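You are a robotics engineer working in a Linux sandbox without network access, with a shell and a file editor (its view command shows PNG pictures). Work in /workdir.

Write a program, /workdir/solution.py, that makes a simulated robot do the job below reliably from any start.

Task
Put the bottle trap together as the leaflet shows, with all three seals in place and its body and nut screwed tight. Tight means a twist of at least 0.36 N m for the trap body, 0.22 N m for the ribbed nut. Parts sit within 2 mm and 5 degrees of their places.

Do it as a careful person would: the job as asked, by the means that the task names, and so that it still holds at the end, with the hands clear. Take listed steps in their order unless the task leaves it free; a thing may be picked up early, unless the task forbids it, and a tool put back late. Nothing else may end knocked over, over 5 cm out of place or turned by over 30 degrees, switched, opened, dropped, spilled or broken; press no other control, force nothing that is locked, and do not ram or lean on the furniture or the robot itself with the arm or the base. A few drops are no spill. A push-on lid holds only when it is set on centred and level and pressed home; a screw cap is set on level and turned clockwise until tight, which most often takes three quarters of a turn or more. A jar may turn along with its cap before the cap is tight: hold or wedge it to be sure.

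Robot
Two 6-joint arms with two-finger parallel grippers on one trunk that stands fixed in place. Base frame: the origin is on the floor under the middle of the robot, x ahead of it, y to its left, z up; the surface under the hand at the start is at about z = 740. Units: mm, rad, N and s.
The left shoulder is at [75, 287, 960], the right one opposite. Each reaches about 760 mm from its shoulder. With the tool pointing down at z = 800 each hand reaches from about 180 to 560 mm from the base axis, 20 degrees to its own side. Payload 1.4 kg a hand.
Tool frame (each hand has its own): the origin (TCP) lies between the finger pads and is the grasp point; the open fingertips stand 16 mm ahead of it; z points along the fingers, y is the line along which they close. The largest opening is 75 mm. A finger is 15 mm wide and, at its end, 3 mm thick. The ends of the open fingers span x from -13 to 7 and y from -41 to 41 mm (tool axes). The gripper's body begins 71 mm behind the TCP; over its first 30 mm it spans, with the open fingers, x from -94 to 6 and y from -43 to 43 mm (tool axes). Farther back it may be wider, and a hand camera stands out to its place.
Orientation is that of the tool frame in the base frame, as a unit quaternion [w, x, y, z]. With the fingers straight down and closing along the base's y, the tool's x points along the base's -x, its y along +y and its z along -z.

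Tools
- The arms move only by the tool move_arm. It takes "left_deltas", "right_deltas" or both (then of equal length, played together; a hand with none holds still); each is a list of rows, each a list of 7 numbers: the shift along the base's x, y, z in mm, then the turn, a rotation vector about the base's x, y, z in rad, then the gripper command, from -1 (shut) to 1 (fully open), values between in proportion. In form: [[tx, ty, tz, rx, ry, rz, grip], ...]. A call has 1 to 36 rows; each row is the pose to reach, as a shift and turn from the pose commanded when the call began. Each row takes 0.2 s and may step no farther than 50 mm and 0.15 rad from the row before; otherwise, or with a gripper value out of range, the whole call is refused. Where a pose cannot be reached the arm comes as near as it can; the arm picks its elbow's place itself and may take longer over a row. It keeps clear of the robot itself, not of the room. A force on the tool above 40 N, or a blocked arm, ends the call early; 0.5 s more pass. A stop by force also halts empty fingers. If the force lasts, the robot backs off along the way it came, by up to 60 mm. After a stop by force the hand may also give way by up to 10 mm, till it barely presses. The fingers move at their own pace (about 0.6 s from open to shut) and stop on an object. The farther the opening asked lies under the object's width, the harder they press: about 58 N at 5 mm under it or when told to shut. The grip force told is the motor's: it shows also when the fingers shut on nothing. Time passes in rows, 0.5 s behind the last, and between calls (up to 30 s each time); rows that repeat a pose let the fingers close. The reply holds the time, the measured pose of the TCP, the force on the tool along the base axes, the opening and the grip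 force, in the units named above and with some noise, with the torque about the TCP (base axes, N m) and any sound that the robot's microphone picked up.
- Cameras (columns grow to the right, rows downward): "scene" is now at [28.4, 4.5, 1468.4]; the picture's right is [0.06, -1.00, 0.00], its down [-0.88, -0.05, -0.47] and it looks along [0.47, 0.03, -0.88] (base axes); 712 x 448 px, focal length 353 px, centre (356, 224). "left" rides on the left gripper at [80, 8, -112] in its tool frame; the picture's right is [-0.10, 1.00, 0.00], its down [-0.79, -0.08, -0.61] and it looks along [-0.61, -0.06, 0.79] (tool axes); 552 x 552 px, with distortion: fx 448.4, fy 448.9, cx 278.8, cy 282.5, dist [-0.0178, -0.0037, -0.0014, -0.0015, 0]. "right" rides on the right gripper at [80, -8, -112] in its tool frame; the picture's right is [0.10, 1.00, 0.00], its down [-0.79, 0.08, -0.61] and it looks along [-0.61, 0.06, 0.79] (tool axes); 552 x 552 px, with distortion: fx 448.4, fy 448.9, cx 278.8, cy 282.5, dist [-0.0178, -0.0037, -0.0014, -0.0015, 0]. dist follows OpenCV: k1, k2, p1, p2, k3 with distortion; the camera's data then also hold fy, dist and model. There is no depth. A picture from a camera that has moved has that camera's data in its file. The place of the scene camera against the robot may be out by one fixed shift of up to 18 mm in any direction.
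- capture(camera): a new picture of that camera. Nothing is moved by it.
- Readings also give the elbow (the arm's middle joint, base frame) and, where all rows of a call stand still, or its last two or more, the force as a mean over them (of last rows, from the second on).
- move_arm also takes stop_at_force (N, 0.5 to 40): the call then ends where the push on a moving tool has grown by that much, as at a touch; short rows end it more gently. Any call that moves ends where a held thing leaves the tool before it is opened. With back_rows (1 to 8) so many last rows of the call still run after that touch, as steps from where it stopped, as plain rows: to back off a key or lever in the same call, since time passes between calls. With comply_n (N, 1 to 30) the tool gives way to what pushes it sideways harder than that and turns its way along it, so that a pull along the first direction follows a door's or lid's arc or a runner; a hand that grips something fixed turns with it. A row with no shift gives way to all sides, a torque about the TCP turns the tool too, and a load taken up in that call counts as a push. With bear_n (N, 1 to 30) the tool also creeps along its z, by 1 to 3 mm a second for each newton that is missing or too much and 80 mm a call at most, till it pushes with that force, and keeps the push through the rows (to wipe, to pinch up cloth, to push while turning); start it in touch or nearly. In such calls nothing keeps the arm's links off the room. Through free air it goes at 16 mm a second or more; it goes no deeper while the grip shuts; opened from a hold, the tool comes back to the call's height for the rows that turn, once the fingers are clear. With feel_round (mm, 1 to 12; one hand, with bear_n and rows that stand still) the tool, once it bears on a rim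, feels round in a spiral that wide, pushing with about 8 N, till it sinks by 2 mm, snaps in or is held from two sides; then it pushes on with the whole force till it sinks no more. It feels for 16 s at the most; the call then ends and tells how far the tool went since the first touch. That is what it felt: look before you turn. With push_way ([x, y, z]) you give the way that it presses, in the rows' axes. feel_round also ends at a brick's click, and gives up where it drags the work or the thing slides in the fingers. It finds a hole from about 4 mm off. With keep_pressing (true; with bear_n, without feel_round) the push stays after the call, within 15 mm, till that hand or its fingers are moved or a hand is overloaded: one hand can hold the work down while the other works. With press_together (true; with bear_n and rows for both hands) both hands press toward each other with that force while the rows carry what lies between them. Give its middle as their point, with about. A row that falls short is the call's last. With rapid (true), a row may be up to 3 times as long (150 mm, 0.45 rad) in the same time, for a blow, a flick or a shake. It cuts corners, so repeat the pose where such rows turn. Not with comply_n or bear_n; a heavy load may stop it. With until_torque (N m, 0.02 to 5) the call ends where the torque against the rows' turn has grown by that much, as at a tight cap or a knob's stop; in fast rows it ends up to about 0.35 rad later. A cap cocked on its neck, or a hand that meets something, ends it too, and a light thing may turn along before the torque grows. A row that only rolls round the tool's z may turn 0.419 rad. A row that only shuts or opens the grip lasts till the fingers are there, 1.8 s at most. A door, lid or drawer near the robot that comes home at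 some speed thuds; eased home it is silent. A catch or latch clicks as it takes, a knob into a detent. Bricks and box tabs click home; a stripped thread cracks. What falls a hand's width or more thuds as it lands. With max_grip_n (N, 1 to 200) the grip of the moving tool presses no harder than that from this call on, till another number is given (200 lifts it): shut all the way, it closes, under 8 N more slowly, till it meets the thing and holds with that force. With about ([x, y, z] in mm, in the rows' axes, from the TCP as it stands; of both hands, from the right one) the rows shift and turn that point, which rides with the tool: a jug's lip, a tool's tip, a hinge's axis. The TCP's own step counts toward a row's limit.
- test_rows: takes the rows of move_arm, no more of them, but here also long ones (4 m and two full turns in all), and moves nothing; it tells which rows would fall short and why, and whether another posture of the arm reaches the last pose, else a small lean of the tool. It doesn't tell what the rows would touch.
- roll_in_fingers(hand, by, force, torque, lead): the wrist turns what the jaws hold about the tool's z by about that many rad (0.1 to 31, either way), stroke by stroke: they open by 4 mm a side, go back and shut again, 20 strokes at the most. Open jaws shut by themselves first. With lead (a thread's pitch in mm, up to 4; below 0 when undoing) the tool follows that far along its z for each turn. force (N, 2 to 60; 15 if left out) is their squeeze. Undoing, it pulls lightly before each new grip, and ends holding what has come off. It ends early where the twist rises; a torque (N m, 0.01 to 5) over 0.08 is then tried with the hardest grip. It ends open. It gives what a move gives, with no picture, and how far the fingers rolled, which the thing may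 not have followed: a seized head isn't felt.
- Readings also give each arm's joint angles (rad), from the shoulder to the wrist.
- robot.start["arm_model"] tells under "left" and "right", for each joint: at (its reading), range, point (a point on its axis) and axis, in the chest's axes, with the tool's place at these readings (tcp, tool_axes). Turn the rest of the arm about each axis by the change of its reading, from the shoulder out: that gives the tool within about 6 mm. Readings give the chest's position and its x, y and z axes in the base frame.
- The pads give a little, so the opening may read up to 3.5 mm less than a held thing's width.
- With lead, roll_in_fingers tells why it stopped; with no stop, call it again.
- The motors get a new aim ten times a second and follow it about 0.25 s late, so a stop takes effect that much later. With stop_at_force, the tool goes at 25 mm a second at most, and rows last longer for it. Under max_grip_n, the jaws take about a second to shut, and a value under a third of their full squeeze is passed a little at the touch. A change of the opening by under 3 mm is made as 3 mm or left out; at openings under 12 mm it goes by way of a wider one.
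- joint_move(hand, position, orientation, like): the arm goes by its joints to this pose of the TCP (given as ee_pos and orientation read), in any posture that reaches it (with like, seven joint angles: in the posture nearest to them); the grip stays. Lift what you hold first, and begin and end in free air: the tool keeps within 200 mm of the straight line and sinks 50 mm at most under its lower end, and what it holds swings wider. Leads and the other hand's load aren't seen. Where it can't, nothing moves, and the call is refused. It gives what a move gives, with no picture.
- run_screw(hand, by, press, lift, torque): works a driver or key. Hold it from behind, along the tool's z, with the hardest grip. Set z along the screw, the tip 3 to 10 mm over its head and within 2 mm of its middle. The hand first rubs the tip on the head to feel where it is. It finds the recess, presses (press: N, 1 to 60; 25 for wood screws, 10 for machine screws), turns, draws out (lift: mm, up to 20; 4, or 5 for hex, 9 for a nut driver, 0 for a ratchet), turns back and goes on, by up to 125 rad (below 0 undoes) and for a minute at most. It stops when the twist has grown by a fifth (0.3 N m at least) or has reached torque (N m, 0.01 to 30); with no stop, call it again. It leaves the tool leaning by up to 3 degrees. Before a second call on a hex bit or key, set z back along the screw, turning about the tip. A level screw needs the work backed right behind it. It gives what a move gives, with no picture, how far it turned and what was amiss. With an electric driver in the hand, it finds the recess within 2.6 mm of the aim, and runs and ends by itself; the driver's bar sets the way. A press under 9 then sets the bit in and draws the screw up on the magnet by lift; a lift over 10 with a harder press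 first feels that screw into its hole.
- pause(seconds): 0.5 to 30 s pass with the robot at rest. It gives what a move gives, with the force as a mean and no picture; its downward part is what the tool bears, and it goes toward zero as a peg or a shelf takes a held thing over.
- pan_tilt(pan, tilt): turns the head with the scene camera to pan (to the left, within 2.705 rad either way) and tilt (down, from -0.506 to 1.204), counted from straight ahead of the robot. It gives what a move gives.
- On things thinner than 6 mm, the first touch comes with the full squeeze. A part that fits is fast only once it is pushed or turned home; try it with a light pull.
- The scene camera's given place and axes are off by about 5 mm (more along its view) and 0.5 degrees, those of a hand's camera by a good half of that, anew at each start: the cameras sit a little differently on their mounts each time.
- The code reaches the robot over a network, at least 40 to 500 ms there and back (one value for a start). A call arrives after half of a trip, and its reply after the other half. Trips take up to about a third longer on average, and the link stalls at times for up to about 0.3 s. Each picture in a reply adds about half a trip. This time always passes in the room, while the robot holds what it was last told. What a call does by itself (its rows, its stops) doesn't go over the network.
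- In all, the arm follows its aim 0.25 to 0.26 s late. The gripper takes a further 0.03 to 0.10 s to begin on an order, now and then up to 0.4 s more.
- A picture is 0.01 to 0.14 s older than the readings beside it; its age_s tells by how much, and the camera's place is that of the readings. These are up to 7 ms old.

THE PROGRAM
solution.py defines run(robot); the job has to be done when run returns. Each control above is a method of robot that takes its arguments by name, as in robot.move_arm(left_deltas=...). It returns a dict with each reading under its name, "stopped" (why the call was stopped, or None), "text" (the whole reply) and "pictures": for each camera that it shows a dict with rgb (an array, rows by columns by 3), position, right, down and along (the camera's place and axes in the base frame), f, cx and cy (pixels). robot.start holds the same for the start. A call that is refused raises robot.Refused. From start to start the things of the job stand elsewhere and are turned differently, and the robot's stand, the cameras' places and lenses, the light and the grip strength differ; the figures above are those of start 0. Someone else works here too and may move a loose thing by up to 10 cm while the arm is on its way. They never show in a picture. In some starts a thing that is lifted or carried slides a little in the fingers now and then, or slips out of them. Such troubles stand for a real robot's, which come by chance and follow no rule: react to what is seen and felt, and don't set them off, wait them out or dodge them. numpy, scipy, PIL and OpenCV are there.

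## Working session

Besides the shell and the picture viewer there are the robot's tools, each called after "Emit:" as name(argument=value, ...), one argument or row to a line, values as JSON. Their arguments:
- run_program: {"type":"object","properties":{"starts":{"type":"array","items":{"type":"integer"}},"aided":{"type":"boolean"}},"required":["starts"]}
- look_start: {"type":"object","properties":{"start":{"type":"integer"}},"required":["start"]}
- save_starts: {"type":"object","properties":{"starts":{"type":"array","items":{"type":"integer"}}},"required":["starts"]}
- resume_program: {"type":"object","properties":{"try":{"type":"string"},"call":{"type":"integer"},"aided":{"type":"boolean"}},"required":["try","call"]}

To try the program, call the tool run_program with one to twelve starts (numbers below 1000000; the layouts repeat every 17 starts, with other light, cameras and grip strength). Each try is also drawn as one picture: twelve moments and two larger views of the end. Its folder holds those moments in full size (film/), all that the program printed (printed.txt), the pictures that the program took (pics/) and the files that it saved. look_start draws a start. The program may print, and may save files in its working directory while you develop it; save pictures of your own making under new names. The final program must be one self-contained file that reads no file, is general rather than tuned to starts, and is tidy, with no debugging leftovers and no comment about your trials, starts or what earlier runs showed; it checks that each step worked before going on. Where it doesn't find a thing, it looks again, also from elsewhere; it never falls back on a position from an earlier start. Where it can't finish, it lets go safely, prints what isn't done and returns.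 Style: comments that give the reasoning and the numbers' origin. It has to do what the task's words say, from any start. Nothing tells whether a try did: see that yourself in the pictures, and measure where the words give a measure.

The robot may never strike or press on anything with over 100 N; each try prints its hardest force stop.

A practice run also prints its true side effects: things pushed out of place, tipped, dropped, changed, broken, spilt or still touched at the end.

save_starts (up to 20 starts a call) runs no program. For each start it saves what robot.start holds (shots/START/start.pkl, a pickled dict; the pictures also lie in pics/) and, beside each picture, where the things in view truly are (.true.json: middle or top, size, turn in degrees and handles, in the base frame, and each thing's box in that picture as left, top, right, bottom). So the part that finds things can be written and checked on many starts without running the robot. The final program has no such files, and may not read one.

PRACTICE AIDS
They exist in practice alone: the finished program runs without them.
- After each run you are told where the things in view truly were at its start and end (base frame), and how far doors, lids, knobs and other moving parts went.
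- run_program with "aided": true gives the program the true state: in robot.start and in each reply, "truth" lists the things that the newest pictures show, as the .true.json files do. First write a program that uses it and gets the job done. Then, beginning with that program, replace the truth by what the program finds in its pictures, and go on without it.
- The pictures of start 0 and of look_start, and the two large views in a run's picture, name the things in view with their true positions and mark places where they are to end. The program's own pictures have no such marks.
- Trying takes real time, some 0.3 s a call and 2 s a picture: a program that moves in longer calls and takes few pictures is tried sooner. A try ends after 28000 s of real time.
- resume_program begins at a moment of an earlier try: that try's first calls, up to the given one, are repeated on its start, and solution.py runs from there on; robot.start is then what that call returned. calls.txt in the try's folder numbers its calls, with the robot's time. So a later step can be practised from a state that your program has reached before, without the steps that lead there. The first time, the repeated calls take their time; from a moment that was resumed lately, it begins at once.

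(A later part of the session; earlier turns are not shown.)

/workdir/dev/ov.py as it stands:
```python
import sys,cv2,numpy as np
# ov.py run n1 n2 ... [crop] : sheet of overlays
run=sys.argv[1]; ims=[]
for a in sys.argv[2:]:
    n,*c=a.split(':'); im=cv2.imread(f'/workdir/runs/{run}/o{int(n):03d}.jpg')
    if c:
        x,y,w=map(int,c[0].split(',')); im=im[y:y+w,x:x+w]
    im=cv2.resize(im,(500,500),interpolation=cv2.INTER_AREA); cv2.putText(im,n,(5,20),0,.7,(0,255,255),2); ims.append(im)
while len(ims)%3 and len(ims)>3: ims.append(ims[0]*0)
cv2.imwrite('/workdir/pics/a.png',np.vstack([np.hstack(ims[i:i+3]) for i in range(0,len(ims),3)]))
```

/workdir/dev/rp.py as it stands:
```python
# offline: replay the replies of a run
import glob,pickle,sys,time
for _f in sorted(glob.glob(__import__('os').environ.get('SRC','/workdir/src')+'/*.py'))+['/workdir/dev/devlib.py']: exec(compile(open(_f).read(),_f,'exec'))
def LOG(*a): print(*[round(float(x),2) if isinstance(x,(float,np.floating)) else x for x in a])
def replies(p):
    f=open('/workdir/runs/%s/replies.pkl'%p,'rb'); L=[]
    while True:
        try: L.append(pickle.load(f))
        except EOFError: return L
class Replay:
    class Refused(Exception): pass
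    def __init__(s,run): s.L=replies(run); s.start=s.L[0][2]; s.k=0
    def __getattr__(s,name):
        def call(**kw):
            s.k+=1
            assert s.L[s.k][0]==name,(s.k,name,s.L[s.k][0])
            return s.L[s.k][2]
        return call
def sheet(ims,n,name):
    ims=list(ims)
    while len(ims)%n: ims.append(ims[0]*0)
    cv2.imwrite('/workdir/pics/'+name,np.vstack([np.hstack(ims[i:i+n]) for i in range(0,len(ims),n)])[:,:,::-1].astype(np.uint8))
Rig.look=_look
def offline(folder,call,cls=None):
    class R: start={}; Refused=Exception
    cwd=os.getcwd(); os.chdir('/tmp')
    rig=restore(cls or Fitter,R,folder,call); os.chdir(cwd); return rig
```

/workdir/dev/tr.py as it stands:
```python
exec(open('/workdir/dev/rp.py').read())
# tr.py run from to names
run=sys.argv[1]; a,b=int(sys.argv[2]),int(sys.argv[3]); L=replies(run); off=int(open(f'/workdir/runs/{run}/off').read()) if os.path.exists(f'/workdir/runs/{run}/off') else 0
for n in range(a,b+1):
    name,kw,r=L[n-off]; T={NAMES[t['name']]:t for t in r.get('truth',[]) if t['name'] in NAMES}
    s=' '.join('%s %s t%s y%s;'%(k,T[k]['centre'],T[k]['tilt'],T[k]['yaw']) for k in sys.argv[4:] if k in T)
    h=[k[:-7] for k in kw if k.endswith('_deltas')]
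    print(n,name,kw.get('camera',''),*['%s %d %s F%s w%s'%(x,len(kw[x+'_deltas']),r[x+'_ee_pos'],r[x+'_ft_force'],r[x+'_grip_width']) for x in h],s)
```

Emit:
run_program(
  starts=[105,120,121,122,123,124,125,126,127],
  aided=true,
)

```text
start 105: the program ran to its end; ended at 625 s after 326 calls; force stops 0; side effects: none; picture: runs/044_start105/film.png
truly, at the start (base frame, mm): trap cup middle [441.0, 15.0, 777.0], turned 102.0 degrees; cup seal middle [346.0, 175.0, 761.0], turned -90.0 degrees; dip tube middle [580.0, 266.0, 757.0], turned -88.0 degrees; cone washer middle [346.0, -45.0, 763.0], turned -90.0 degrees; inlet pipe middle [204.0, -35.0, 755.0], turned 90.0 degrees; flat washer middle [346.0, -135.0, 761.0], turned -90.0 degrees; trap body middle [544.0, 108.0, 773.0], turned -18.0 degrees; ribbed nut middle [529.0, 15.0, 759.0], turned 58.0 degrees; trap parts board middle [396.0, 60.0, 752.0], turned -90.0 degrees; trap leaflet middle [717.0, 108.0, 873.0], turned -94.0 degrees
truly, at the end (base frame, mm): trap cup middle [402.0, 80.0, 777.0], turned -70.0 degrees; dip tube middle [425.0, 84.0, 905.0], turned -112.0 degrees; cone washer middle [346.0, -45.0, 763.0], turned -90.0 degrees; inlet pipe middle [204.0, -35.0, 755.0], turned 90.0 degrees; trap body middle [416.0, 81.0, 836.0], turned 2.0 degrees; ribbed nut middle [529.0, 15.0, 759.0], turned 58.0 degrees; trap parts board middle [396.0, 60.0, 752.0], turned -90.0 degrees
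Mishap: a part slipped out of the fingers
Mishap: a part slipped out of the fingers
Mishap: a part slipped out of the fingers
Mishap: a part slipped out of the fingers
Mishap: no hand can take the tube to its place
ry: f(*a,**k)
         ~^^^^^^^^
  File "solution.py", line 2406, in job
    rig.work(); print('undone',rig.undone())
    ~~~~~~~~^^
  File "solution.py", line 2300, in work
    in_a_row = 0 if self.attempt(self.advance) else in_a_row + 1
                    ~~~~~~~~~~~~^^^^^^^^^^^^^^
  File "solution.py", line 2403, in attempt
    if self.troubles>self.most: raise SystemExit('too many troubles')
                                ^^^^^^^^^^^^^^^^^^^^^^^^^^^^^^^^^^^^^
SystemExit: too many troubles

start 120: the program ran to its end; ended at 782 s after 393 calls; force stops 0; side effects: none; picture: runs/044_start120/film.png
truly, at the start (base frame, mm): trap cup middle [474.0, -28.0, 777.0], turned -57.0 degrees; cup seal middle [283.0, 84.0, 761.0], turned -84.0 degrees; dip tube middle [234.0, -38.0, 798.0], turned 170.0 degrees; cone washer middle [307.0, -134.0, 763.0], turned -84.0 degrees; inlet pipe middle [436.0, -249.0, 791.0], turned -157.0 degrees; flat washer middle [317.0, -224.0, 761.0], turned -84.0 degrees; trap body middle [404.0, 124.0, 779.0], turned -63.0 degrees; ribbed nut middle [264.0, -293.0, 759.0], turned 14.0 degrees; trap parts board middle [345.0, -24.0, 752.0], turned -84.0 degrees; trap leaflet middle [673.0, -15.0, 873.0], turned -83.0 degrees
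truly, at the end (base frame, mm): trap cup middle [283.0, -20.0, 777.0], turned 9.0 degrees; cup seal middle [283.0, -21.0, 794.0], turned 67.0 degrees; cone washer middle [283.0, -21.0, 877.0], turned 35.0 degrees; inlet pipe middle [282.0, -21.0, 906.0], turned -118.0 degrees; flat washer middle [282.0, -21.0, 944.0], turned -124.0 degrees; trap body middle [279.0, -8.0, 836.0], turned 108.0 degrees; ribbed nut middle [283.0, -20.0, 875.0], turned 106.0 degrees; trap parts board middle [345.0, -24.0, 752.0], turned -84.0 degrees; red tape gun middle [340.0, 694.0, 769.0], turned 10.0 degrees
undone []

start 121: the program ran to its end; ended at 846 s after 364 calls; force stops 0; side effects: none; picture: runs/044_start121/film.png
truly, at the start (base frame, mm): trap cup middle [295.0, 143.0, 777.0], turned -113.0 degrees; cup seal middle [317.0, 254.0, 761.0], turned -96.0 degrees; dip tube middle [405.0, 174.0, 798.0], turned 169.0 degrees; cone washer middle [294.0, 35.0, 763.0], turned -96.0 degrees; inlet pipe middle [392.0, -138.0, 791.0], turned 28.0 degrees; flat washer middle [285.0, -54.0, 761.0], turned -96.0 degrees; trap body middle [491.0, 130.0, 773.0], turned -67.0 degrees; ribbed nut middle [370.0, 330.0, 759.0], turned -31.0 degrees; trap parts board middle [355.0, 135.0, 752.0], turned -96.0 degrees; trap leaflet middle [683.0, 97.0, 873.0], turned -83.0 degrees
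truly, at the end (base frame, mm): trap cup middle [414.0, -23.0, 777.0], turned -70.0 degrees; cup seal middle [413.0, -23.0, 794.0], turned 131.0 degrees; cone washer middle [413.0, -23.0, 877.0], turned -149.0 degrees; inlet pipe middle [414.0, -23.0, 906.0], turned 83.0 degrees; flat washer middle [413.0, -22.0, 944.0], turned -47.0 degrees; trap body middle [425.0, -17.0, 836.0], turned 26.0 degrees; ribbed nut middle [414.0, -23.0, 875.0], turned -146.0 degrees; trap parts board middle [355.0, 135.0, 752.0], turned -96.0 degrees
undone []

start 122: the program ran to its end; ended at 1188 s after 537 calls; force stops 0; side effects: none; picture: runs/044_start122/film.png
truly, at the start (base frame, mm): trap cup middle [441.0, 15.0, 777.0], turned 102.0 degrees; cup seal middle [346.0, 175.0, 761.0], turned -90.0 degrees; dip tube middle [580.0, 266.0, 757.0], turned -88.0 degrees; cone washer middle [346.0, -45.0, 763.0], turned -90.0 degrees; inlet pipe middle [204.0, -35.0, 755.0], turned 90.0 degrees; flat washer middle [346.0, -135.0, 761.0], turned -90.0 degrees; trap body middle [544.0, 108.0, 773.0], turned -18.0 degrees; ribbed nut middle [529.0, 15.0, 759.0], turned 58.0 degrees; trap parts board middle [396.0, 60.0, 752.0], turned -90.0 degrees; trap leaflet middle [717.0, 108.0, 873.0], turned -94.0 degrees
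truly, at the end (base frame, mm): trap cup middle [398.0, 31.0, 777.0], turned 147.0 degrees; cone washer middle [397.0, 31.0, 877.0], turned -40.0 degrees; inlet pipe middle [397.0, 31.0, 906.0], turned 124.0 degrees; flat washer middle [396.0, 31.0, 944.0], turned -132.0 degrees; trap body middle [386.0, 24.0, 836.0], turned -150.0 degrees; ribbed nut middle [398.0, 31.0, 875.0], turned 77.0 degrees; trap parts board middle [396.0, 60.0, 752.0], turned -90.0 degrees
undone []

start 123: the program ran to its end; ended at 890 s after 402 calls; force stops 0; side effects: none; picture: runs/044_start123/film.png
truly, at the start (base frame, mm): trap cup middle [513.0, 58.0, 777.0], turned -72.0 degrees; cup seal middle [410.0, 199.0, 761.0], turned -94.0 degrees; dip tube middle [583.0, 277.0, 798.0], turned -157.0 degrees; cone washer middle [394.0, -20.0, 763.0], turned -94.0 degrees; inlet pipe middle [360.0, 66.0, 791.0], turned -160.0 degrees; flat washer middle [388.0, -110.0, 761.0], turned -94.0 degrees; trap body middle [391.0, 322.0, 776.0], turned 107.0 degrees; ribbed nut middle [316.0, -46.0, 759.0], turned 156.0 degrees; trap parts board middle [451.0, 81.0, 752.0], turned -94.0 degrees
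truly, at the end (base frame, mm): trap cup middle [466.0, 141.0, 777.0], turned -16.0 degrees; cone washer middle [465.0, 142.0, 877.0], turned -112.0 degrees; inlet pipe middle [466.0, 141.0, 906.0], turned -165.0 degrees; flat washer middle [465.0, 141.0, 944.0], turned -28.0 degrees; trap body middle [463.0, 154.0, 836.0], turned 102.0 degrees; ribbed nut middle [466.0, 141.0, 875.0], turned 19.0 degrees; trap parts board middle [451.0, 81.0, 752.0], turned -94.0 degrees
undone []

start 124: the program ran to its end; ended at 820 s after 445 calls; force stops 0; side effects: none; picture: runs/044_start124/film.png
truly, at the start (base frame, mm): trap cup middle [516.0, -108.0, 777.0], turned 129.0 degrees; cup seal middle [356.0, 74.0, 761.0], turned -87.0 degrees; dip tube middle [473.0, 304.0, 757.0], turned 3.0 degrees; cone washer middle [366.0, -146.0, 763.0], turned -87.0 degrees; inlet pipe middle [322.0, -50.0, 791.0], turned 99.0 degrees; flat washer middle [370.0, -235.0, 761.0], turned -87.0 degrees; trap body middle [480.0, 129.0, 777.0], turned -89.0 degrees; trap parts board middle [411.0, -38.0, 752.0], turned -87.0 degrees
truly, at the end (base frame, mm): trap cup middle [439.0, -40.0, 777.0], turned -43.0 degrees; cup seal middle [438.0, -40.0, 794.0], turned 138.0 degrees; cone washer middle [438.0, -40.0, 877.0], turned -53.0 degrees; inlet pipe middle [438.0, -40.0, 906.0], turned 124.0 degrees; flat washer middle [438.0, -40.0, 944.0], turned -132.0 degrees; trap body middle [448.0, -30.0, 836.0], turned 48.0 degrees; ribbed nut middle [439.0, -40.0, 875.0], turned -94.0 degrees; trap parts board middle [411.0, -38.0, 752.0], turned -87.0 degrees
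Mishap: a part slipped out of the fingers
undone []

start 125: the program ran to its end; ended at 1032 s after 494 calls; force stops 0; side effects: none; picture: runs/044_start125/film.png
truly, at the start (base frame, mm): trap cup middle [468.0, 1.0, 777.0], turned 92.0 degrees; cup seal middle [404.0, 85.0, 761.0], turned -93.0 degrees; dip tube middle [518.0, -247.0, 798.0], turned -139.0 degrees; cone washer middle [394.0, -135.0, 763.0], turned -93.0 degrees; inlet pipe middle [323.0, -19.0, 791.0], turned -172.0 degrees; flat washer middle [390.0, -224.0, 761.0], turned -93.0 degrees; trap body middle [538.0, 268.0, 770.0], turned 147.0 degrees; ribbed nut middle [592.0, 1.0, 758.0], turned -165.0 degrees; trap parts board middle [449.0, -32.0, 752.0], turned -93.0 degrees
truly, at the end (base frame, mm): trap cup middle [417.0, 19.0, 777.0], turned 62.0 degrees; cup seal middle [417.0, 19.0, 794.0], turned 58.0 degrees; cone washer middle [418.0, 18.0, 877.0], turned -172.0 degrees; inlet pipe middle [418.0, 18.0, 906.0], turned -147.0 degrees; flat washer middle [417.0, 18.0, 944.0], turned -116.0 degrees; trap body middle [428.0, 26.0, 836.0], turned 34.0 degrees; ribbed nut middle [417.0, 19.0, 875.0], turned -17.0 degrees; trap parts board middle [449.0, -32.0, 752.0], turned -93.0 degrees
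Mishap: the nut is not where it was
undone []

start 126: the program ran to its end; ended at 864 s after 469 calls; force stops 0; side effects: none; picture: runs/044_start126/film.png
truly, at the start (base frame, mm): trap cup middle [548.0, 112.0, 774.0], turned -171.0 degrees; cup seal middle [349.0, 74.0, 761.0], turned -92.0 degrees; dip tube middle [208.0, -95.0, 755.0], turned -81.0 degrees; cone washer middle [342.0, -146.0, 763.0], turned -92.0 degrees; inlet pipe middle [444.0, 8.0, 791.0], turned 50.0 degrees; flat washer middle [339.0, -235.0, 761.0], turned -92.0 degrees; trap body middle [471.0, 225.0, 775.0], turned 20.0 degrees; ribbed nut middle [535.0, -89.0, 758.0], turned -38.0 degrees; trap parts board middle [395.0, -42.0, 752.0], turned -92.0 degrees; trap leaflet middle [715.0, -40.0, 873.0], turned -96.0 degrees
truly, at the end (base frame, mm): trap cup middle [324.0, -29.0, 777.0], turned -14.0 degrees; cup seal middle [324.0, -28.0, 794.0], turned 132.0 degrees; cone washer middle [324.0, -29.0, 877.0], turned 73.0 degrees; inlet pipe middle [324.0, -29.0, 906.0], turned 29.0 degrees; flat washer middle [323.0, -30.0, 944.0], turned -138.0 degrees; trap body middle [311.0, -32.0, 836.0], turned -165.0 degrees; ribbed nut middle [324.0, -29.0, 875.0], turned 172.0 degrees; trap parts board middle [395.0, -42.0, 752.0], turned -92.0 degrees
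undone []

start 127: the program ran to its end; ended at 797 s after 420 calls; force stops 0; side effects: none; picture: runs/044_start127/film.png
truly, at the start (base frame, mm): trap cup middle [406.0, 152.0, 777.0], turned -68.0 degrees; cup seal middle [284.0, 5.0, 761.0], turned -90.0 degrees; dip tube middle [212.0, -100.0, 798.0], turned 176.0 degrees; cone washer middle [284.0, -215.0, 763.0], turned -90.0 degrees; inlet pipe middle [206.0, -242.0, 791.0], turned -5.0 degrees; flat washer middle [284.0, -305.0, 761.0], turned -90.0 degrees; trap body middle [471.0, -53.0, 775.0], turned -118.0 degrees; ribbed nut middle [418.0, -184.0, 759.0], turned 122.0 degrees; trap parts board middle [334.0, -110.0, 752.0], turned -90.0 degrees; trap leaflet middle [649.0, -115.0, 873.0], turned -91.0 degrees
truly, at the end (base frame, mm): trap cup middle [310.0, -60.0, 777.0], turned -18.0 degrees; cup seal middle [311.0, -59.0, 794.0], turned -85.0 degrees; inlet pipe middle [310.0, -60.0, 906.0], turned -41.0 degrees; flat washer middle [310.0, -60.0, 944.0], turned -127.0 degrees; trap body middle [321.0, -67.0, 836.0], turned -35.0 degrees; ribbed nut middle [310.0, -60.0, 875.0], turned -173.0 degrees; trap parts board middle [334.0, -110.0, 752.0], turned -90.0 degrees; red tape gun middle [340.0, 644.0, 769.0], turned 10.0 degrees
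undone []
```

```bash
cd /workdir; cut -c1-250 runs/044_start105/log.txt | grep -v "CHECKPOINT" | sed -n '1,12p;/home body/,$p' | head -150
```

```text
[3 4/4] adopt board [0.52, 0.74]
[3 4/5] adopt leaflet [0.88]
[5 7/9] learn left 1
[7 10/12] learn left 2
[9 12/15] learn right 1
[11 17/20] learn right 2
[11 17/20] TRUTH cup [441, 15, 777] t0 @11; seal [346, 175, 761] t0 @11; tube [580, 266, 757] t88 @11; cone [346, -45, 763] t0 @11; pipe [204, -35, 755] t90 @11; washer [346, -135, 761] t0 @11; body [544, 108, 773] t90 @11; nut [529, 15, 759] t0 @11;
[13 19/23] snapshot [-280.2 -120.5   15. ] 370 203 left
[13 19/29] found seal 0.81 [-114.8  -49.6   10.5] [ 0.   0.1 10. ] [(0.46, 'nut'), (0.42, 'body'), (0.41, 'nut')]
[15 27/35] snapshot [-40.  40.  15.] 370 155 left
[15 27/42] found cone 0.88 [105.9 -49.7  11.7] [ 0.2 -0.1 10. ] [(0.75, 'nut'), (0.69, 'cup'), (0.58, 'body')]
[18 37/53] snapshot [ 45.1 133.6   7.8] 260 112 left
[178 359/767] home body [-0.1 -0.3 58.8]
[178 359/767] TRUTH cup [391, -57, 921] t60 @178; seal [380, -47, 929] t60 @178; tube [580, 266, 757] t88 @178; cone [346, -45, 763] t0 @178; pipe [204, -35, 755] t90 @178; washer [346, -135, 761] t0 @178; body [344, -26, 945] t60 @178; nut [529, 15,
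[178 359/774] site [400.1  69.4 777. ] [112.6] [200.] 9 19 6.5
[178 359/774] carry body 1.0
[186 381/816] set down body 0.61 [-2.6  1.5  2.3 -0.  -0.5  1.7]
[186 381/816] TRUTH cup [402, 81, 777] t0 @186; seal [402, 80, 794] t0 @186; tube [580, 266, 757] t88 @186; cone [346, -45, 763] t0 @186; pipe [204, -35, 755] t90 @186; washer [346, -135, 761] t0 @186; body [415, 81, 836] t0 @186; nut [529, 15, 759] 
[186 381/820] relay tube -1.0 1.0 left [438.1 -71.  768.4] [ 0.7 -0.7  0. ]
[188 389/827] close in tube 0.66
[190 392/829] close in tube 0.66
[192 395/834] clasp tube 31.0 29.1
   TEXT 193 ['stopped in row 5 (left hand): the held thing left the tool; the commanded pose is now the measured one']
[193 397/837] TROUBLE Stuck('a part slipped out of the fingers') False
[193 397/837] TRUTH cup [402, 81, 777] t0 @193; seal [402, 80, 794] t0 @193; tube [580, 268, 757] t88 @193; cone [346, -45, 763] t0 @193; pipe [204, -35, 755] t90 @193; washer [346, -135, 761] t0 @193; body [415, 81, 836] t0 @193; nut [529, 15, 759] 
[197 403/845] snapshot [-168.8  143.1   15.1] 370 34 left
[199 406/848] snapshot [-209.2  187.3    0. ] 260 10 left
[199 406/849] found tube 0.66 [-207.7  182.2    8.9] [10.   0.4  0.3] [(0.51, 'tube'), (0.31, 'tube'), (0.3, 'tube')]
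[199 406/849] TRUTH cup [402, 81, 777] t0 @199; seal [402, 80, 794] t0 @199; tube [580, 268, 757] t88 @199; cone [346, -45, 763] t0 @199; pipe [204, -35, 755] t90 @199; washer [346, -135, 761] t0 @199; body [415, 81, 836] t0 @199; nut [529, 15, 759] 
[199 406/854] relay tube -1.0 1.0 left [438.1 -71.  767.9] [ 0.7 -0.7 -0. ]
[201 415/863] close in tube 0.63
[203 417/866] close in tube 0.63
[206 422/871] clasp tube 30.8 28.0
[208 423/876] held tube 0.62 [-0.4 -1.1  1.5 -0.8  0.6  2. ]
[208 423/876] carry tube 1.0
[217 437/896] set down tube 0.72 [ 3.6  1.5 -0.6 -0.4  0.8 29.7]
[217 437/896] plan tube 1.0 right tilt 60.0
[220 445/905] close in tube 0.8
[222 447/908] close in tube 0.83
[224 451/912] clasp tube 36.1 28.0
[226 452/915] held tube 0.82 [-1.5 -3.1 -0.2 -3.1  1.3 -8. ]
[226 452/915] carry tube 1.0
   TEXT 227 ['stopped in row 4 (right hand): the held thing left the tool; the commanded pose is now the measured one']
[227 455/918] TROUBLE Stuck('a part slipped out of the fingers') False
[227 455/918] TRUTH cup [402, 81, 777] t0 @227; seal [402, 80, 794] t0 @227; tube [472, -38, 768] t88 @227; cone [346, -45, 763] t0 @227; pipe [204, -35, 755] t90 @227; washer [346, -135, 761] t0 @227; body [415, 81, 836] t0 @227; nut [529, 15, 759] 
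[231 460/923] snapshot [96.7  4.2 15. ] 370 43 right
[233 464/927] snapshot [97.2 75.2 19.5] 260 11 right
[233 464/928] found tube 0.65 [97.8 75.8 18.1] [ 7.4 -6.7  0.5] [(0.51, 'tube'), (0.36, 'tube')]
[233 464/928] TRUTH cup [402, 81, 777] t0 @233; seal [402, 80, 794] t0 @233; tube [472, -38, 768] t88 @233; cone [346, -45, 763] t0 @233; pipe [204, -35, 755] t90 @233; washer [346, -135, 761] t0 @233; body [415, 81, 836] t0 @233; nut [529, 15, 759] 
[233 464/928] plan tube 1.0 right tilt 60.0
[235 469/933] close in tube 0.81
[238 473/936] close in tube 0.71
[241 479/941] clasp tube 34.4 29.7
[243 480/945] held tube 0.77 [ 3.9 -4.  -2.6 -0.7 -3.9 -0.7]
[243 480/945] carry tube 1.0
[247 488/959] looks [('body', [0.71, None]), ('tube', [0.74, 0.69])]
[247 488/959] end tube 2.85 1.1
[247 488/959] align tube [  1.7   4.3 106. ] [0.7 2.8] [1.2 1.8]
   TEXT 251 ['stopped in row 4 (right hand): the held thing left the tool; the commanded pose is now the measured one']
[251 496/971] TROUBLE Stuck('a part slipped out of the fingers') False
[251 496/971] TRUTH cup [402, 80, 777] t0 @251; seal [403, 80, 794] t0 @251; tube [425, 84, 905] t41 @251; cone [346, -45, 763] t0 @251; pipe [204, -35, 755] t90 @251; washer [346, -135, 761] t0 @251; body [416, 81, 836] t0 @251; nut [529, 15, 759] t
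[256 505/980] snapshot [ 18.1 -32.2  15. ] 370 44 left
[258 508/984] snapshot [-101.9  -33.8   15. ] 370 11 left
[260 511/989] snapshot [  99.2 -111.2   15. ] 370 1 right
[262 513/993] snapshot [-142.9   45.7   15.1] 370 0 left
[264 516/996] snapshot [-280.  -119.9   15. ] 370 203 left
[266 519/1000] snapshot [-200.  120.   15.] 370 173 left
[268 522/1004] snapshot [ -80. -120.   15.] 370 147 left
[270 526/1010] snapshot [-112.5  -92.9   33.1] 260 113 left
[272 529/1015] snapshot [ 160.  -120.1   15. ] 370 105 right
[274 532/1020] snapshot [120. 120.  15.] 370 65 right
[276 536/1026] snapshot [320.1 -39.8  15. ] 370 35 right
[278 540/1030] snapshot [-360.  160.   15.] 370 21 left
[280 544/1035] snapshot [  40.1 -199.9   15. ] 370 14 left
[282 547/1040] snapshot [-119.9    0.1   15. ] 370 10 left
[284 550/1045] snapshot [360.1  40.2  15. ] 370 5 right
[286 554/1050] snapshot [-359.9 -120.    15. ] 370 3 left
[288 557/1054] snapshot [-319.9 -200.    15. ] 370 2 left
[290 561/1060] snapshot [  0.  120.1  15. ] 370 1 left
[292 564/1064] snapshot [240.1 -79.8  15. ] 370 0 right
[294 571/1071] snapshot [231.8 -41.8  17.5] 260 0 right
[296 575/1078] snapshot [-279.8 -120.    15. ] 370 203 left
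[298 578/1081] snapshot [-199.9  120.    15. ] 370 175 left
[300 581/1086] snapshot [ -39.8 -120.    15. ] 370 143 left
[302 584/1091] snapshot [120.1 120.1  15. ] 370 117 right
[304 588/1096] snapshot [ 280.2 -119.7   15. ] 370 82 right
[306 591/1101] snapshot [ 333.1 -236.7    6.7] 260 60 right
[308 595/1107] snapshot [320.  120.4  15. ] 370 55 right
[310 599/1112] snapshot [ 120.2 -119.8   15. ] 370 36 right
[312 602/1117] snapshot [-320.    79.8   15. ] 370 28 left
[314 605/1121] snapshot [-80. 120.  15.] 370 18 left
[316 609/1125] snapshot [159.9 200.3  15. ] 370 13 right
[318 612/1129] snapshot [-359.8 -120.2   15. ] 370 9 left
[320 615/1133] snapshot [-199.8  -80.1   15. ] 370 7 left
[322 618/1137] snapshot [280.1   0.4  15. ] 370 1 right
[324 622/1142] snapshot [ 160.3 -199.7   15. ] 370 0 right
[326 624/1146] snapshot [ 128.8 -223.4    7.1] 260 0 right
[326 624/1146] found tube 0.36 [ 130.1 -217.3   20.4] [-2.  -9.8 -0. ] [(0.36, 'tube'), (0.36, 'tube'), (0.32, 'tube')]
[326 624/1146] TRUTH cup [402, 80, 777] t0 @326; seal [403, 80, 794] t0 @326; tube [425, 84, 905] t41 @326; cone [346, -45, 763] t0 @326; pipe [204, -35, 755] t90 @326; washer [346, -135, 761] t0 @326; body [416, 81, 836] t0 @326; nut [529, 15, 759] 
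[326 624/1150] relay tube -2.86 -2.86 left [372.6 229.4 798.4] [0. 0. 1.]
[326 624/1150] plan tube -2.86 left tilt 165.0
[326 624/1150] TROUBLE Stuck('no hand can take the tube to its place') False
[326 624/1150] TRUTH cup [402, 80, 777] t0 @326; seal [403, 80, 794] t0 @326; tube [425, 84, 905] t41 @326; cone [346, -45, 763] t0 @326; pipe [204, -35, 755] t90 @326; washer [346, -135, 761] t0 @326; body [416, 81, 836] t0 @326; nut [529, 15, 759] 
Traceback (most recent call last):
  File "solution.py", line 2409, in guarded
    try: f(*a,**k)
         ~^^^^^^^^
  File "solution.py", line 2406, in job
    rig.work(); print('undone',rig.undone())
    ~~~~~~~~^^
  File "solution.py", line 2300, in work
    in_a_row = 0 if self.attempt(self.advance) else in_a_row + 1
                    ~~~~~~~~~~~~^^^^^^^^^^^^^^
  File "solution.py", line 2403, in attempt
    if self.troubles>self.most: raise SystemExit('too many troubles')
                                ^^^^^^^^^^^^^^^^^^^^^^^^^^^^^^^^^^^^^
SystemExit: too many troubles
```

```bash
cd /workdir; cat dev/near.sh; dev/near.sh 044 170 14 | grep -v "^$" | head -150
```

```text
#!/bin/bash
# near misses of a batch
for d in /workdir/runs/$1_*; do echo "== ${d##*/}"; grep -hE "wiggle|stroke|wide|audit|TROUBLE|clings.* 0\.[4-9]|relay|outlet|TEXT.*(stop|thud|crack)|lifted" $d/log.txt | grep -v "TEXT.*until_torque\|TEXT.*torque" | sed -E 's/^\[([0-9]+) [0-9/]+\]/\1/; s/ +/ /g' | cut -c1-${2:-70} | head -${3:-14} | tr '\n' '|'; echo; done
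== 044_start105
 TEXT 66 ['stopped in row 4 (left hand): the held thing left the tool; the commanded pose is now the measured one']|66 TROUBLE Stuck('a part slipped out of the fingers') False|133 lifted body 0.81 20.95 1.22|147 wide body 0.33 0.51 [-0.7 0.1 -0.4 -0.1 0.9 -5.9]|186 relay tube -1.0 1.0 left [438.1 -71. 768.4] [ 0.7 -0.7 0. ]| TEXT 193 ['stopped in row 5 (left hand): the held thing left the tool; the commanded pose is now the measured one']|193 TROUBLE Stuck('a part slipped out of the fingers') False|199 relay tube -1.0 1.0 left [438.1 -71. 767.9] [ 0.7 -0.7 -0. ]| TEXT 227 ['stopped in row 4 (right hand): the held thing left the tool; the commanded pose is now the measured one']|227 TROUBLE Stuck('a part slipped out of the fingers') False| TEXT 251 ['stopped in row 4 (right hand): the held thing left the tool; the commanded pose is now the measured one']|251 TROUBLE Stuck('a part slipped out of the fingers') False|326 relay tube -2.86 -2.86 left [372.6 229.4 798.4] [0. 0. 1.]|326 TROUBLE Stuck('no hand can take the tube to its place') False|
== 044_start120
126 lifted body 0.71 15.4 4.22|279 lifted nut 0.83 19.33 -1.17|280 outlet 13 [ 1.8 3.3 47.3]|
== 044_start121
103 lifted body 0.74 24.4 -0.35|266 lifted nut 0.66 21.26 -1.84|267 outlet 15 [-4. 8.6 37.1]|
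== 044_start122
159 lifted body 0.71 21.64 0.04|213 relay tube -1.0 1.0 left [435.3 -68.5 767.8] [ 0.7 -0.7 0. ]|230 wide tube 0.69 0.72 [ 0. -1.9 0.9 -2.2 -0.3 -26.5]|331 wide nut 0.49 0.56 [ 3.7 -4.1 -0.9 -1.2 -0.3 2.7]|332 wide nut 0.66 0.67 [ 0.2 0.1 -0.1 0. -0. -7. ]|370 wiggle nut 54.0 [ 1. -1. 53.9]|398 lifted nut 0.75 21.57 -1.51|399 outlet 14 [-23.3 -22.9 52.8]|452 relay pipe -1.94 0.25 left [413.4 271.8 765.4] [-0.7 0.7 0. ]|521 stroke washer left 1.19 [-1. -0.2 0. ] [1. 0.3 0. ] [ 0.1 -0.5 -0.9]|
== 044_start123
127 lifted body 0.73 19.9 -0.22|292 lifted nut 0.78 20.65 -0.57|293 outlet 14 [ 1.7 10.3 41.5]|
== 044_start124
119 lifted body 0.48 20.06 3.4| TEXT 184 ['stopped in row 6 (left hand): the held thing left the tool; the commanded pose is now the measured one']|184 TROUBLE Stuck('a part slipped out of the fingers') False|318 lifted nut 0.86 24.96 -0.86|319 outlet 14 [-13.9 -7. 56.1]|
== 044_start125
66 relay body -1.0 1.0 left [448.8 -10. 783.5] [ 0.6 0.8 -0. ]|130 lifted body 0.78 23.71 -0.62|173 wide body 0.67 0.67 [ 1.7 3.9 0.7 -2.8 2.3 -3.4]|174 wide body 0.61 0.61 [ 0.3 0.1 -0.2 0. -0.4 -0.2]|231 wiggle tube 73.2 [ 0.7 -0.1 71.9]|240 wiggle tube 73.2 [ 3. -2. 73.3]|325 wide nut 0.73 0.82 [ 0.6 0.6 -0. 0.3 -0.1 1. ]|330 TROUBLE Stuck('the nut is not where it was') False|336 relay nut 0.27 0.27 left [437.2 -84.8 759.1] [0. 0. 1.]|375 lifted nut 0.71 18.55 -1.18|376 outlet 15 [-9.4 3.2 78.3]|390 wide nut 0.54 0.55 [ -0. 0. 0. -0.1 0.3 -14.3]|
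== 044_start126
146 lifted body 0.69 20.95 0.29|199 relay tube -5.95 0.52 right [ 448.5 -167.6 768.5] [ 0.8 -0.6 0. ]|356 lifted nut 0.83 17.97 0.01|357 outlet 16 [-1.3 8.7 8.9]|
== 044_start127
125 lifted body 0.75 21.2 0.14|140 wide body 0.61 0.6 [-0.1 0.1 0.1 0.2 0. -0.3]|294 lifted nut 0.88 20.4 -2.72|295 outlet 14 [-13.8 2.9 10. ]|
```

```bash
cd /workdir; ls runs/044_start105 | head -30; python dev/ov.py 044_start105 247 2>&1 | tail -2; ls runs/044_start105/o2[4-6]*; python dev/tr.py 044_start105 238 256 tube body | cut -c1-200; sed -n '245,256p' runs/044_start105/calls.txt | cut -c1-250
```

```text
calls.txt
cp011.pkl
cp032.pkl
cp050.pkl
cp066.pkl
cp072.pkl
cp118.pkl
cp133.pkl
cp178.pkl
cp186.pkl
cp193.pkl
cp199.pkl
cp227.pkl
cp233.pkl
cp251.pkl
cp326.pkl
film
film.png
log.txt
looks.pkl
o035.jpg
o038.jpg
o042.jpg
o044.jpg
o050.jpg
o053.jpg
o055.jpg
o061.jpg
o064.jpg
o065.jpg
runs/044_start105/o243.jpg
runs/044_start105/o246.jpg
runs/044_start105/o247.jpg
238 capture right tube [472.0, -38.0, 768.0] t88 y-138.0; body [415.0, 81.0, 836.0] t0 y2.0;
239 move_arm  right 5 [508.0, -69.8, 780.2] F[0.5, 0.0, 0.2] w57.0 tube [472.0, -38.0, 768.0] t88 y-138.0; body [415.0, 81.0, 836.0] t0 y2.0;
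240 move_arm  right 4 [509.4, -69.3, 782.9] F[0.2, 0.0, 1.0] w57.0 tube [472.0, -38.0, 768.0] t88 y-138.0; body [415.0, 81.0, 836.0] t0 y2.0;
241 move_arm  right 1 [509.9, -68.4, 785.6] F[2.3, 0.3, 0.3] w34.4 tube [473.0, -33.0, 770.0] t90 y-133.0; body [415.0, 81.0, 836.0] t0 y2.0;
242 move_arm  right 5 [510.5, -68.2, 809.7] F[-2.1, -1.0, -1.0] w34.4 tube [473.0, -33.0, 793.0] t90 y-133.0; body [415.0, 81.0, 836.0] t0 y2.0;
243 capture right tube [473.0, -33.0, 793.0] t90 y-133.0; body [415.0, 81.0, 836.0] t0 y2.0;
244 move_arm  right 19 [385.7, 87.4, 1021.8] F[1.0, 0.6, 0.3] w34.4 tube [402.0, 86.0, 943.0] t3 y-117.0; body [415.0, 81.0, 836.0] t0 y2.0;
245 move_arm  left 10 [344.7, 163.2, 946.0] F[-1.2, -0.2, -0.4] w46.8 tube [402.0, 86.0, 942.0] t3 y-117.0; body [415.0, 81.0, 836.0] t0 y2.0;
246 capture left tube [402.0, 86.0, 942.0] t3 y-117.0; body [415.0, 81.0, 836.0] t0 y2.0;
247 capture right tube [402.0, 86.0, 942.0] t3 y-117.0; body [415.0, 81.0, 836.0] t0 y2.0;
248 move_arm  right 4 [381.5, 81.5, 1007.5] F[3.2, 5.9, 0.0] w34.4 tube [397.0, 84.0, 928.0] t1 y-117.0; body [415.0, 81.0, 836.0] t0 y2.0;
249 move_arm  right 4 [382.2, 80.6, 1009.6] F[0.4, 1.0, 0.2] w34.4 tube [398.0, 83.0, 931.0] t1 y-117.0; body [415.0, 81.0, 836.0] t0 y2.0;
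250 move_arm  right 4 [381.8, 80.2, 1007.8] F[-3.7, -2.8, -2.2] w34.4 tube [398.0, 82.0, 929.0] t1 y-117.0; body [415.0, 81.0, 836.0] t0 y2.0;
251 move_arm  right 4 [383.1, 82.6, 1011.2] F[-1.4, -2.2, -1.8] w0.0 tube [425.0, 84.0, 905.0] t41 y-112.0; body [416.0, 81.0, 836.0] t0 y2.0;
252 pause  tube [425.0, 84.0, 905.0] t41 y-112.0; body [416.0, 81.0, 836.0] t0 y2.0;
253 move_arm  right 1 [383.1, 82.6, 1011.4] F[0.4, 0.9, 0.1] w57.4 tube [425.0, 84.0, 905.0] t41 y-112.0; body [416.0, 81.0, 836.0] t0 y2.0;
254 move_arm  right 14 [263.0, -287.6, 992.3] F[0.5, 1.5, -0.2] w57.4 tube [425.0, 84.0, 905.0] t41 y-112.0; body [416.0, 81.0, 836.0] t0 y2.0;
255 move_arm  left 8 [288.4, 94.3, 983.4] F[-0.8, 0.9, -1.2] w46.8 tube [425.0, 84.0, 905.0] t41 y-112.0; body [416.0, 81.0, 836.0] t0 y2.0;
256 capture left tube [425.0, 84.0, 905.0] t41 y-112.0; body [416.0, 81.0, 836.0] t0 y2.0;
245 488.2 s move_arm
246 488.4 s capture
247 489.1 s capture
248 490.8 s move_arm
249 492.2 s move_arm
250 493.8 s move_arm
251 496.2 s move_arm
252 497.8 s pause
253 499.0 s move_arm
254 502.5 s move_arm
255 504.7 s move_arm
256 504.8 s capture
```

View /workdir/runs/044_start105/film.png

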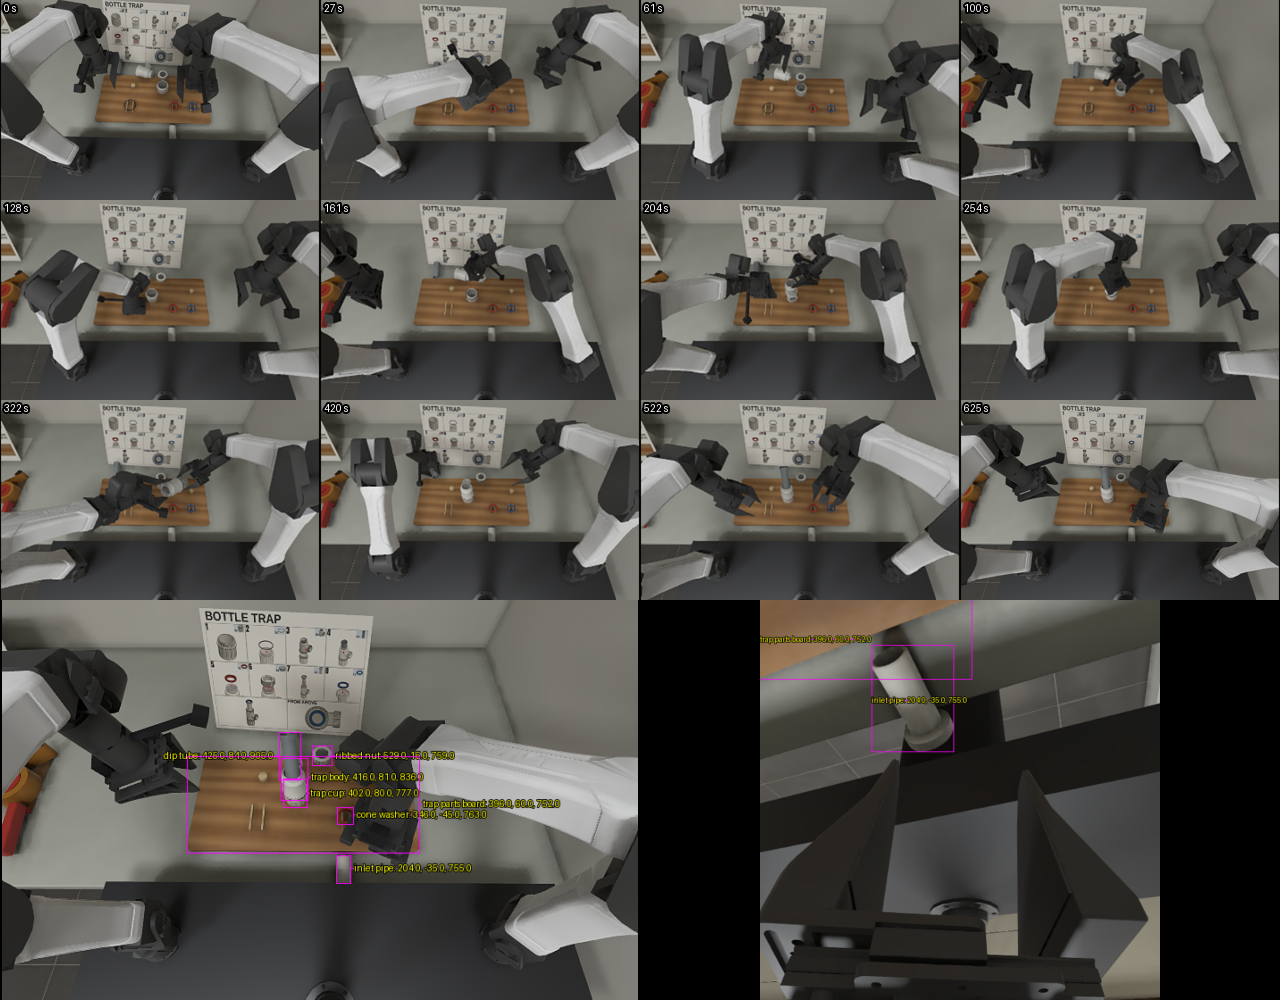

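```bash
cd /workdir; for d in runs/0{27,28,32,33,38,39,41,44}_*; do awk -v d=${d##*/} '/ clasp /{c=$0} / held /{h=$0} / plan /{p=$0} /left the tool/{ sub(/\[[0-9]+ [0-9\/]+\]/,"",c); sub(/\[[0-9]+ [0-9\/]+\]/,"",h); sub(/\[[0-9]+ [0-9\/]+\]/,"",p); print d, $2, $6, "|", p, "|", c, "|", h}' $d/log.txt; done | sed -E 's/ +/ /g' | cut -c1-190; echo; cat runs/0{33,38,39,41,44}_*/log.txt | grep -E "clasp tube" | awk '{print $5}' | sort -n | tr '\n' ' '
```

```text
028_start12 30 7 | plan cup 1.0 left tilt 30.0 | clasp cup 59.1 17.2 | TEXT 30 ['stopped in row 7 (left hand): the held thing left the tool; the commanded pose is now the measured one']
028_start2 56 6 | plan cup 1.0 left tilt 0.0 | clasp cup 59.1 16.8 | TEXT 56 ['stopped in row 6 (left hand): the held thing left the tool; the commanded pose is now the measured one']
041_start111 126 3 | plan body 1.0 left tilt 75.0 | clasp cup 54.0 53.1 | TEXT 126 ['stopped in row 3 (right hand): the held thing left the tool; the commanded pose is now the measured one']
041_start115 52 4 | plan body 0.64 left tilt 60.0 | clasp body 43.4 54.0 | TEXT 52 ['stopped in row 4 (left hand): the held thing left the tool; the commanded pose is now the measured one']
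044_start105 66 4 | plan seal 1.0 left tilt 0.0 | clasp seal 3.1 20.9 | TEXT 66 ['stopped in row 4 (left hand): the held thing left the tool; the commanded pose is now the measured one']
044_start105 193 5 | plan body 1.0 right tilt 45.0 | clasp tube 31.0 29.1 | TEXT 193 ['stopped in row 5 (left hand): the held thing left the tool; the commanded pose is now the measured one'
044_start105 227 4 | plan tube 1.0 right tilt 60.0 | clasp tube 36.1 28.0 | TEXT 227 ['stopped in row 4 (right hand): the held thing left the tool; the commanded pose is now the measured one
044_start105 251 4 | plan tube 1.0 right tilt 60.0 | clasp tube 34.4 29.7 | TEXT 251 ['stopped in row 4 (right hand): the held thing left the tool; the commanded pose is now the measured one
044_start124 184 6 | plan tube 1.0 left tilt 60.0 | clasp tube 36.2 26.9 | TEXT 184 ['stopped in row 6 (left hand): the held thing left the tool; the commanded pose is now the measured one']

30.2 30.4 30.5 30.6 30.7 30.7 30.8 31.0 34.4 36.1 36.2 36.2 36.2 36.2 36.2 36.3 36.3 36.3 36.3 36.3 36.3 36.4 36.4 36.4 36.5 36.5 36.5 36.5 36.5 36.5 36.5 36.5 36.5 36.6 36.6 36.6 36.6 36.6 36.6 36.6 36.7 36.7 36.7 36.7 36.8 36.8 36.8 36.8 36.8 37.0 
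```

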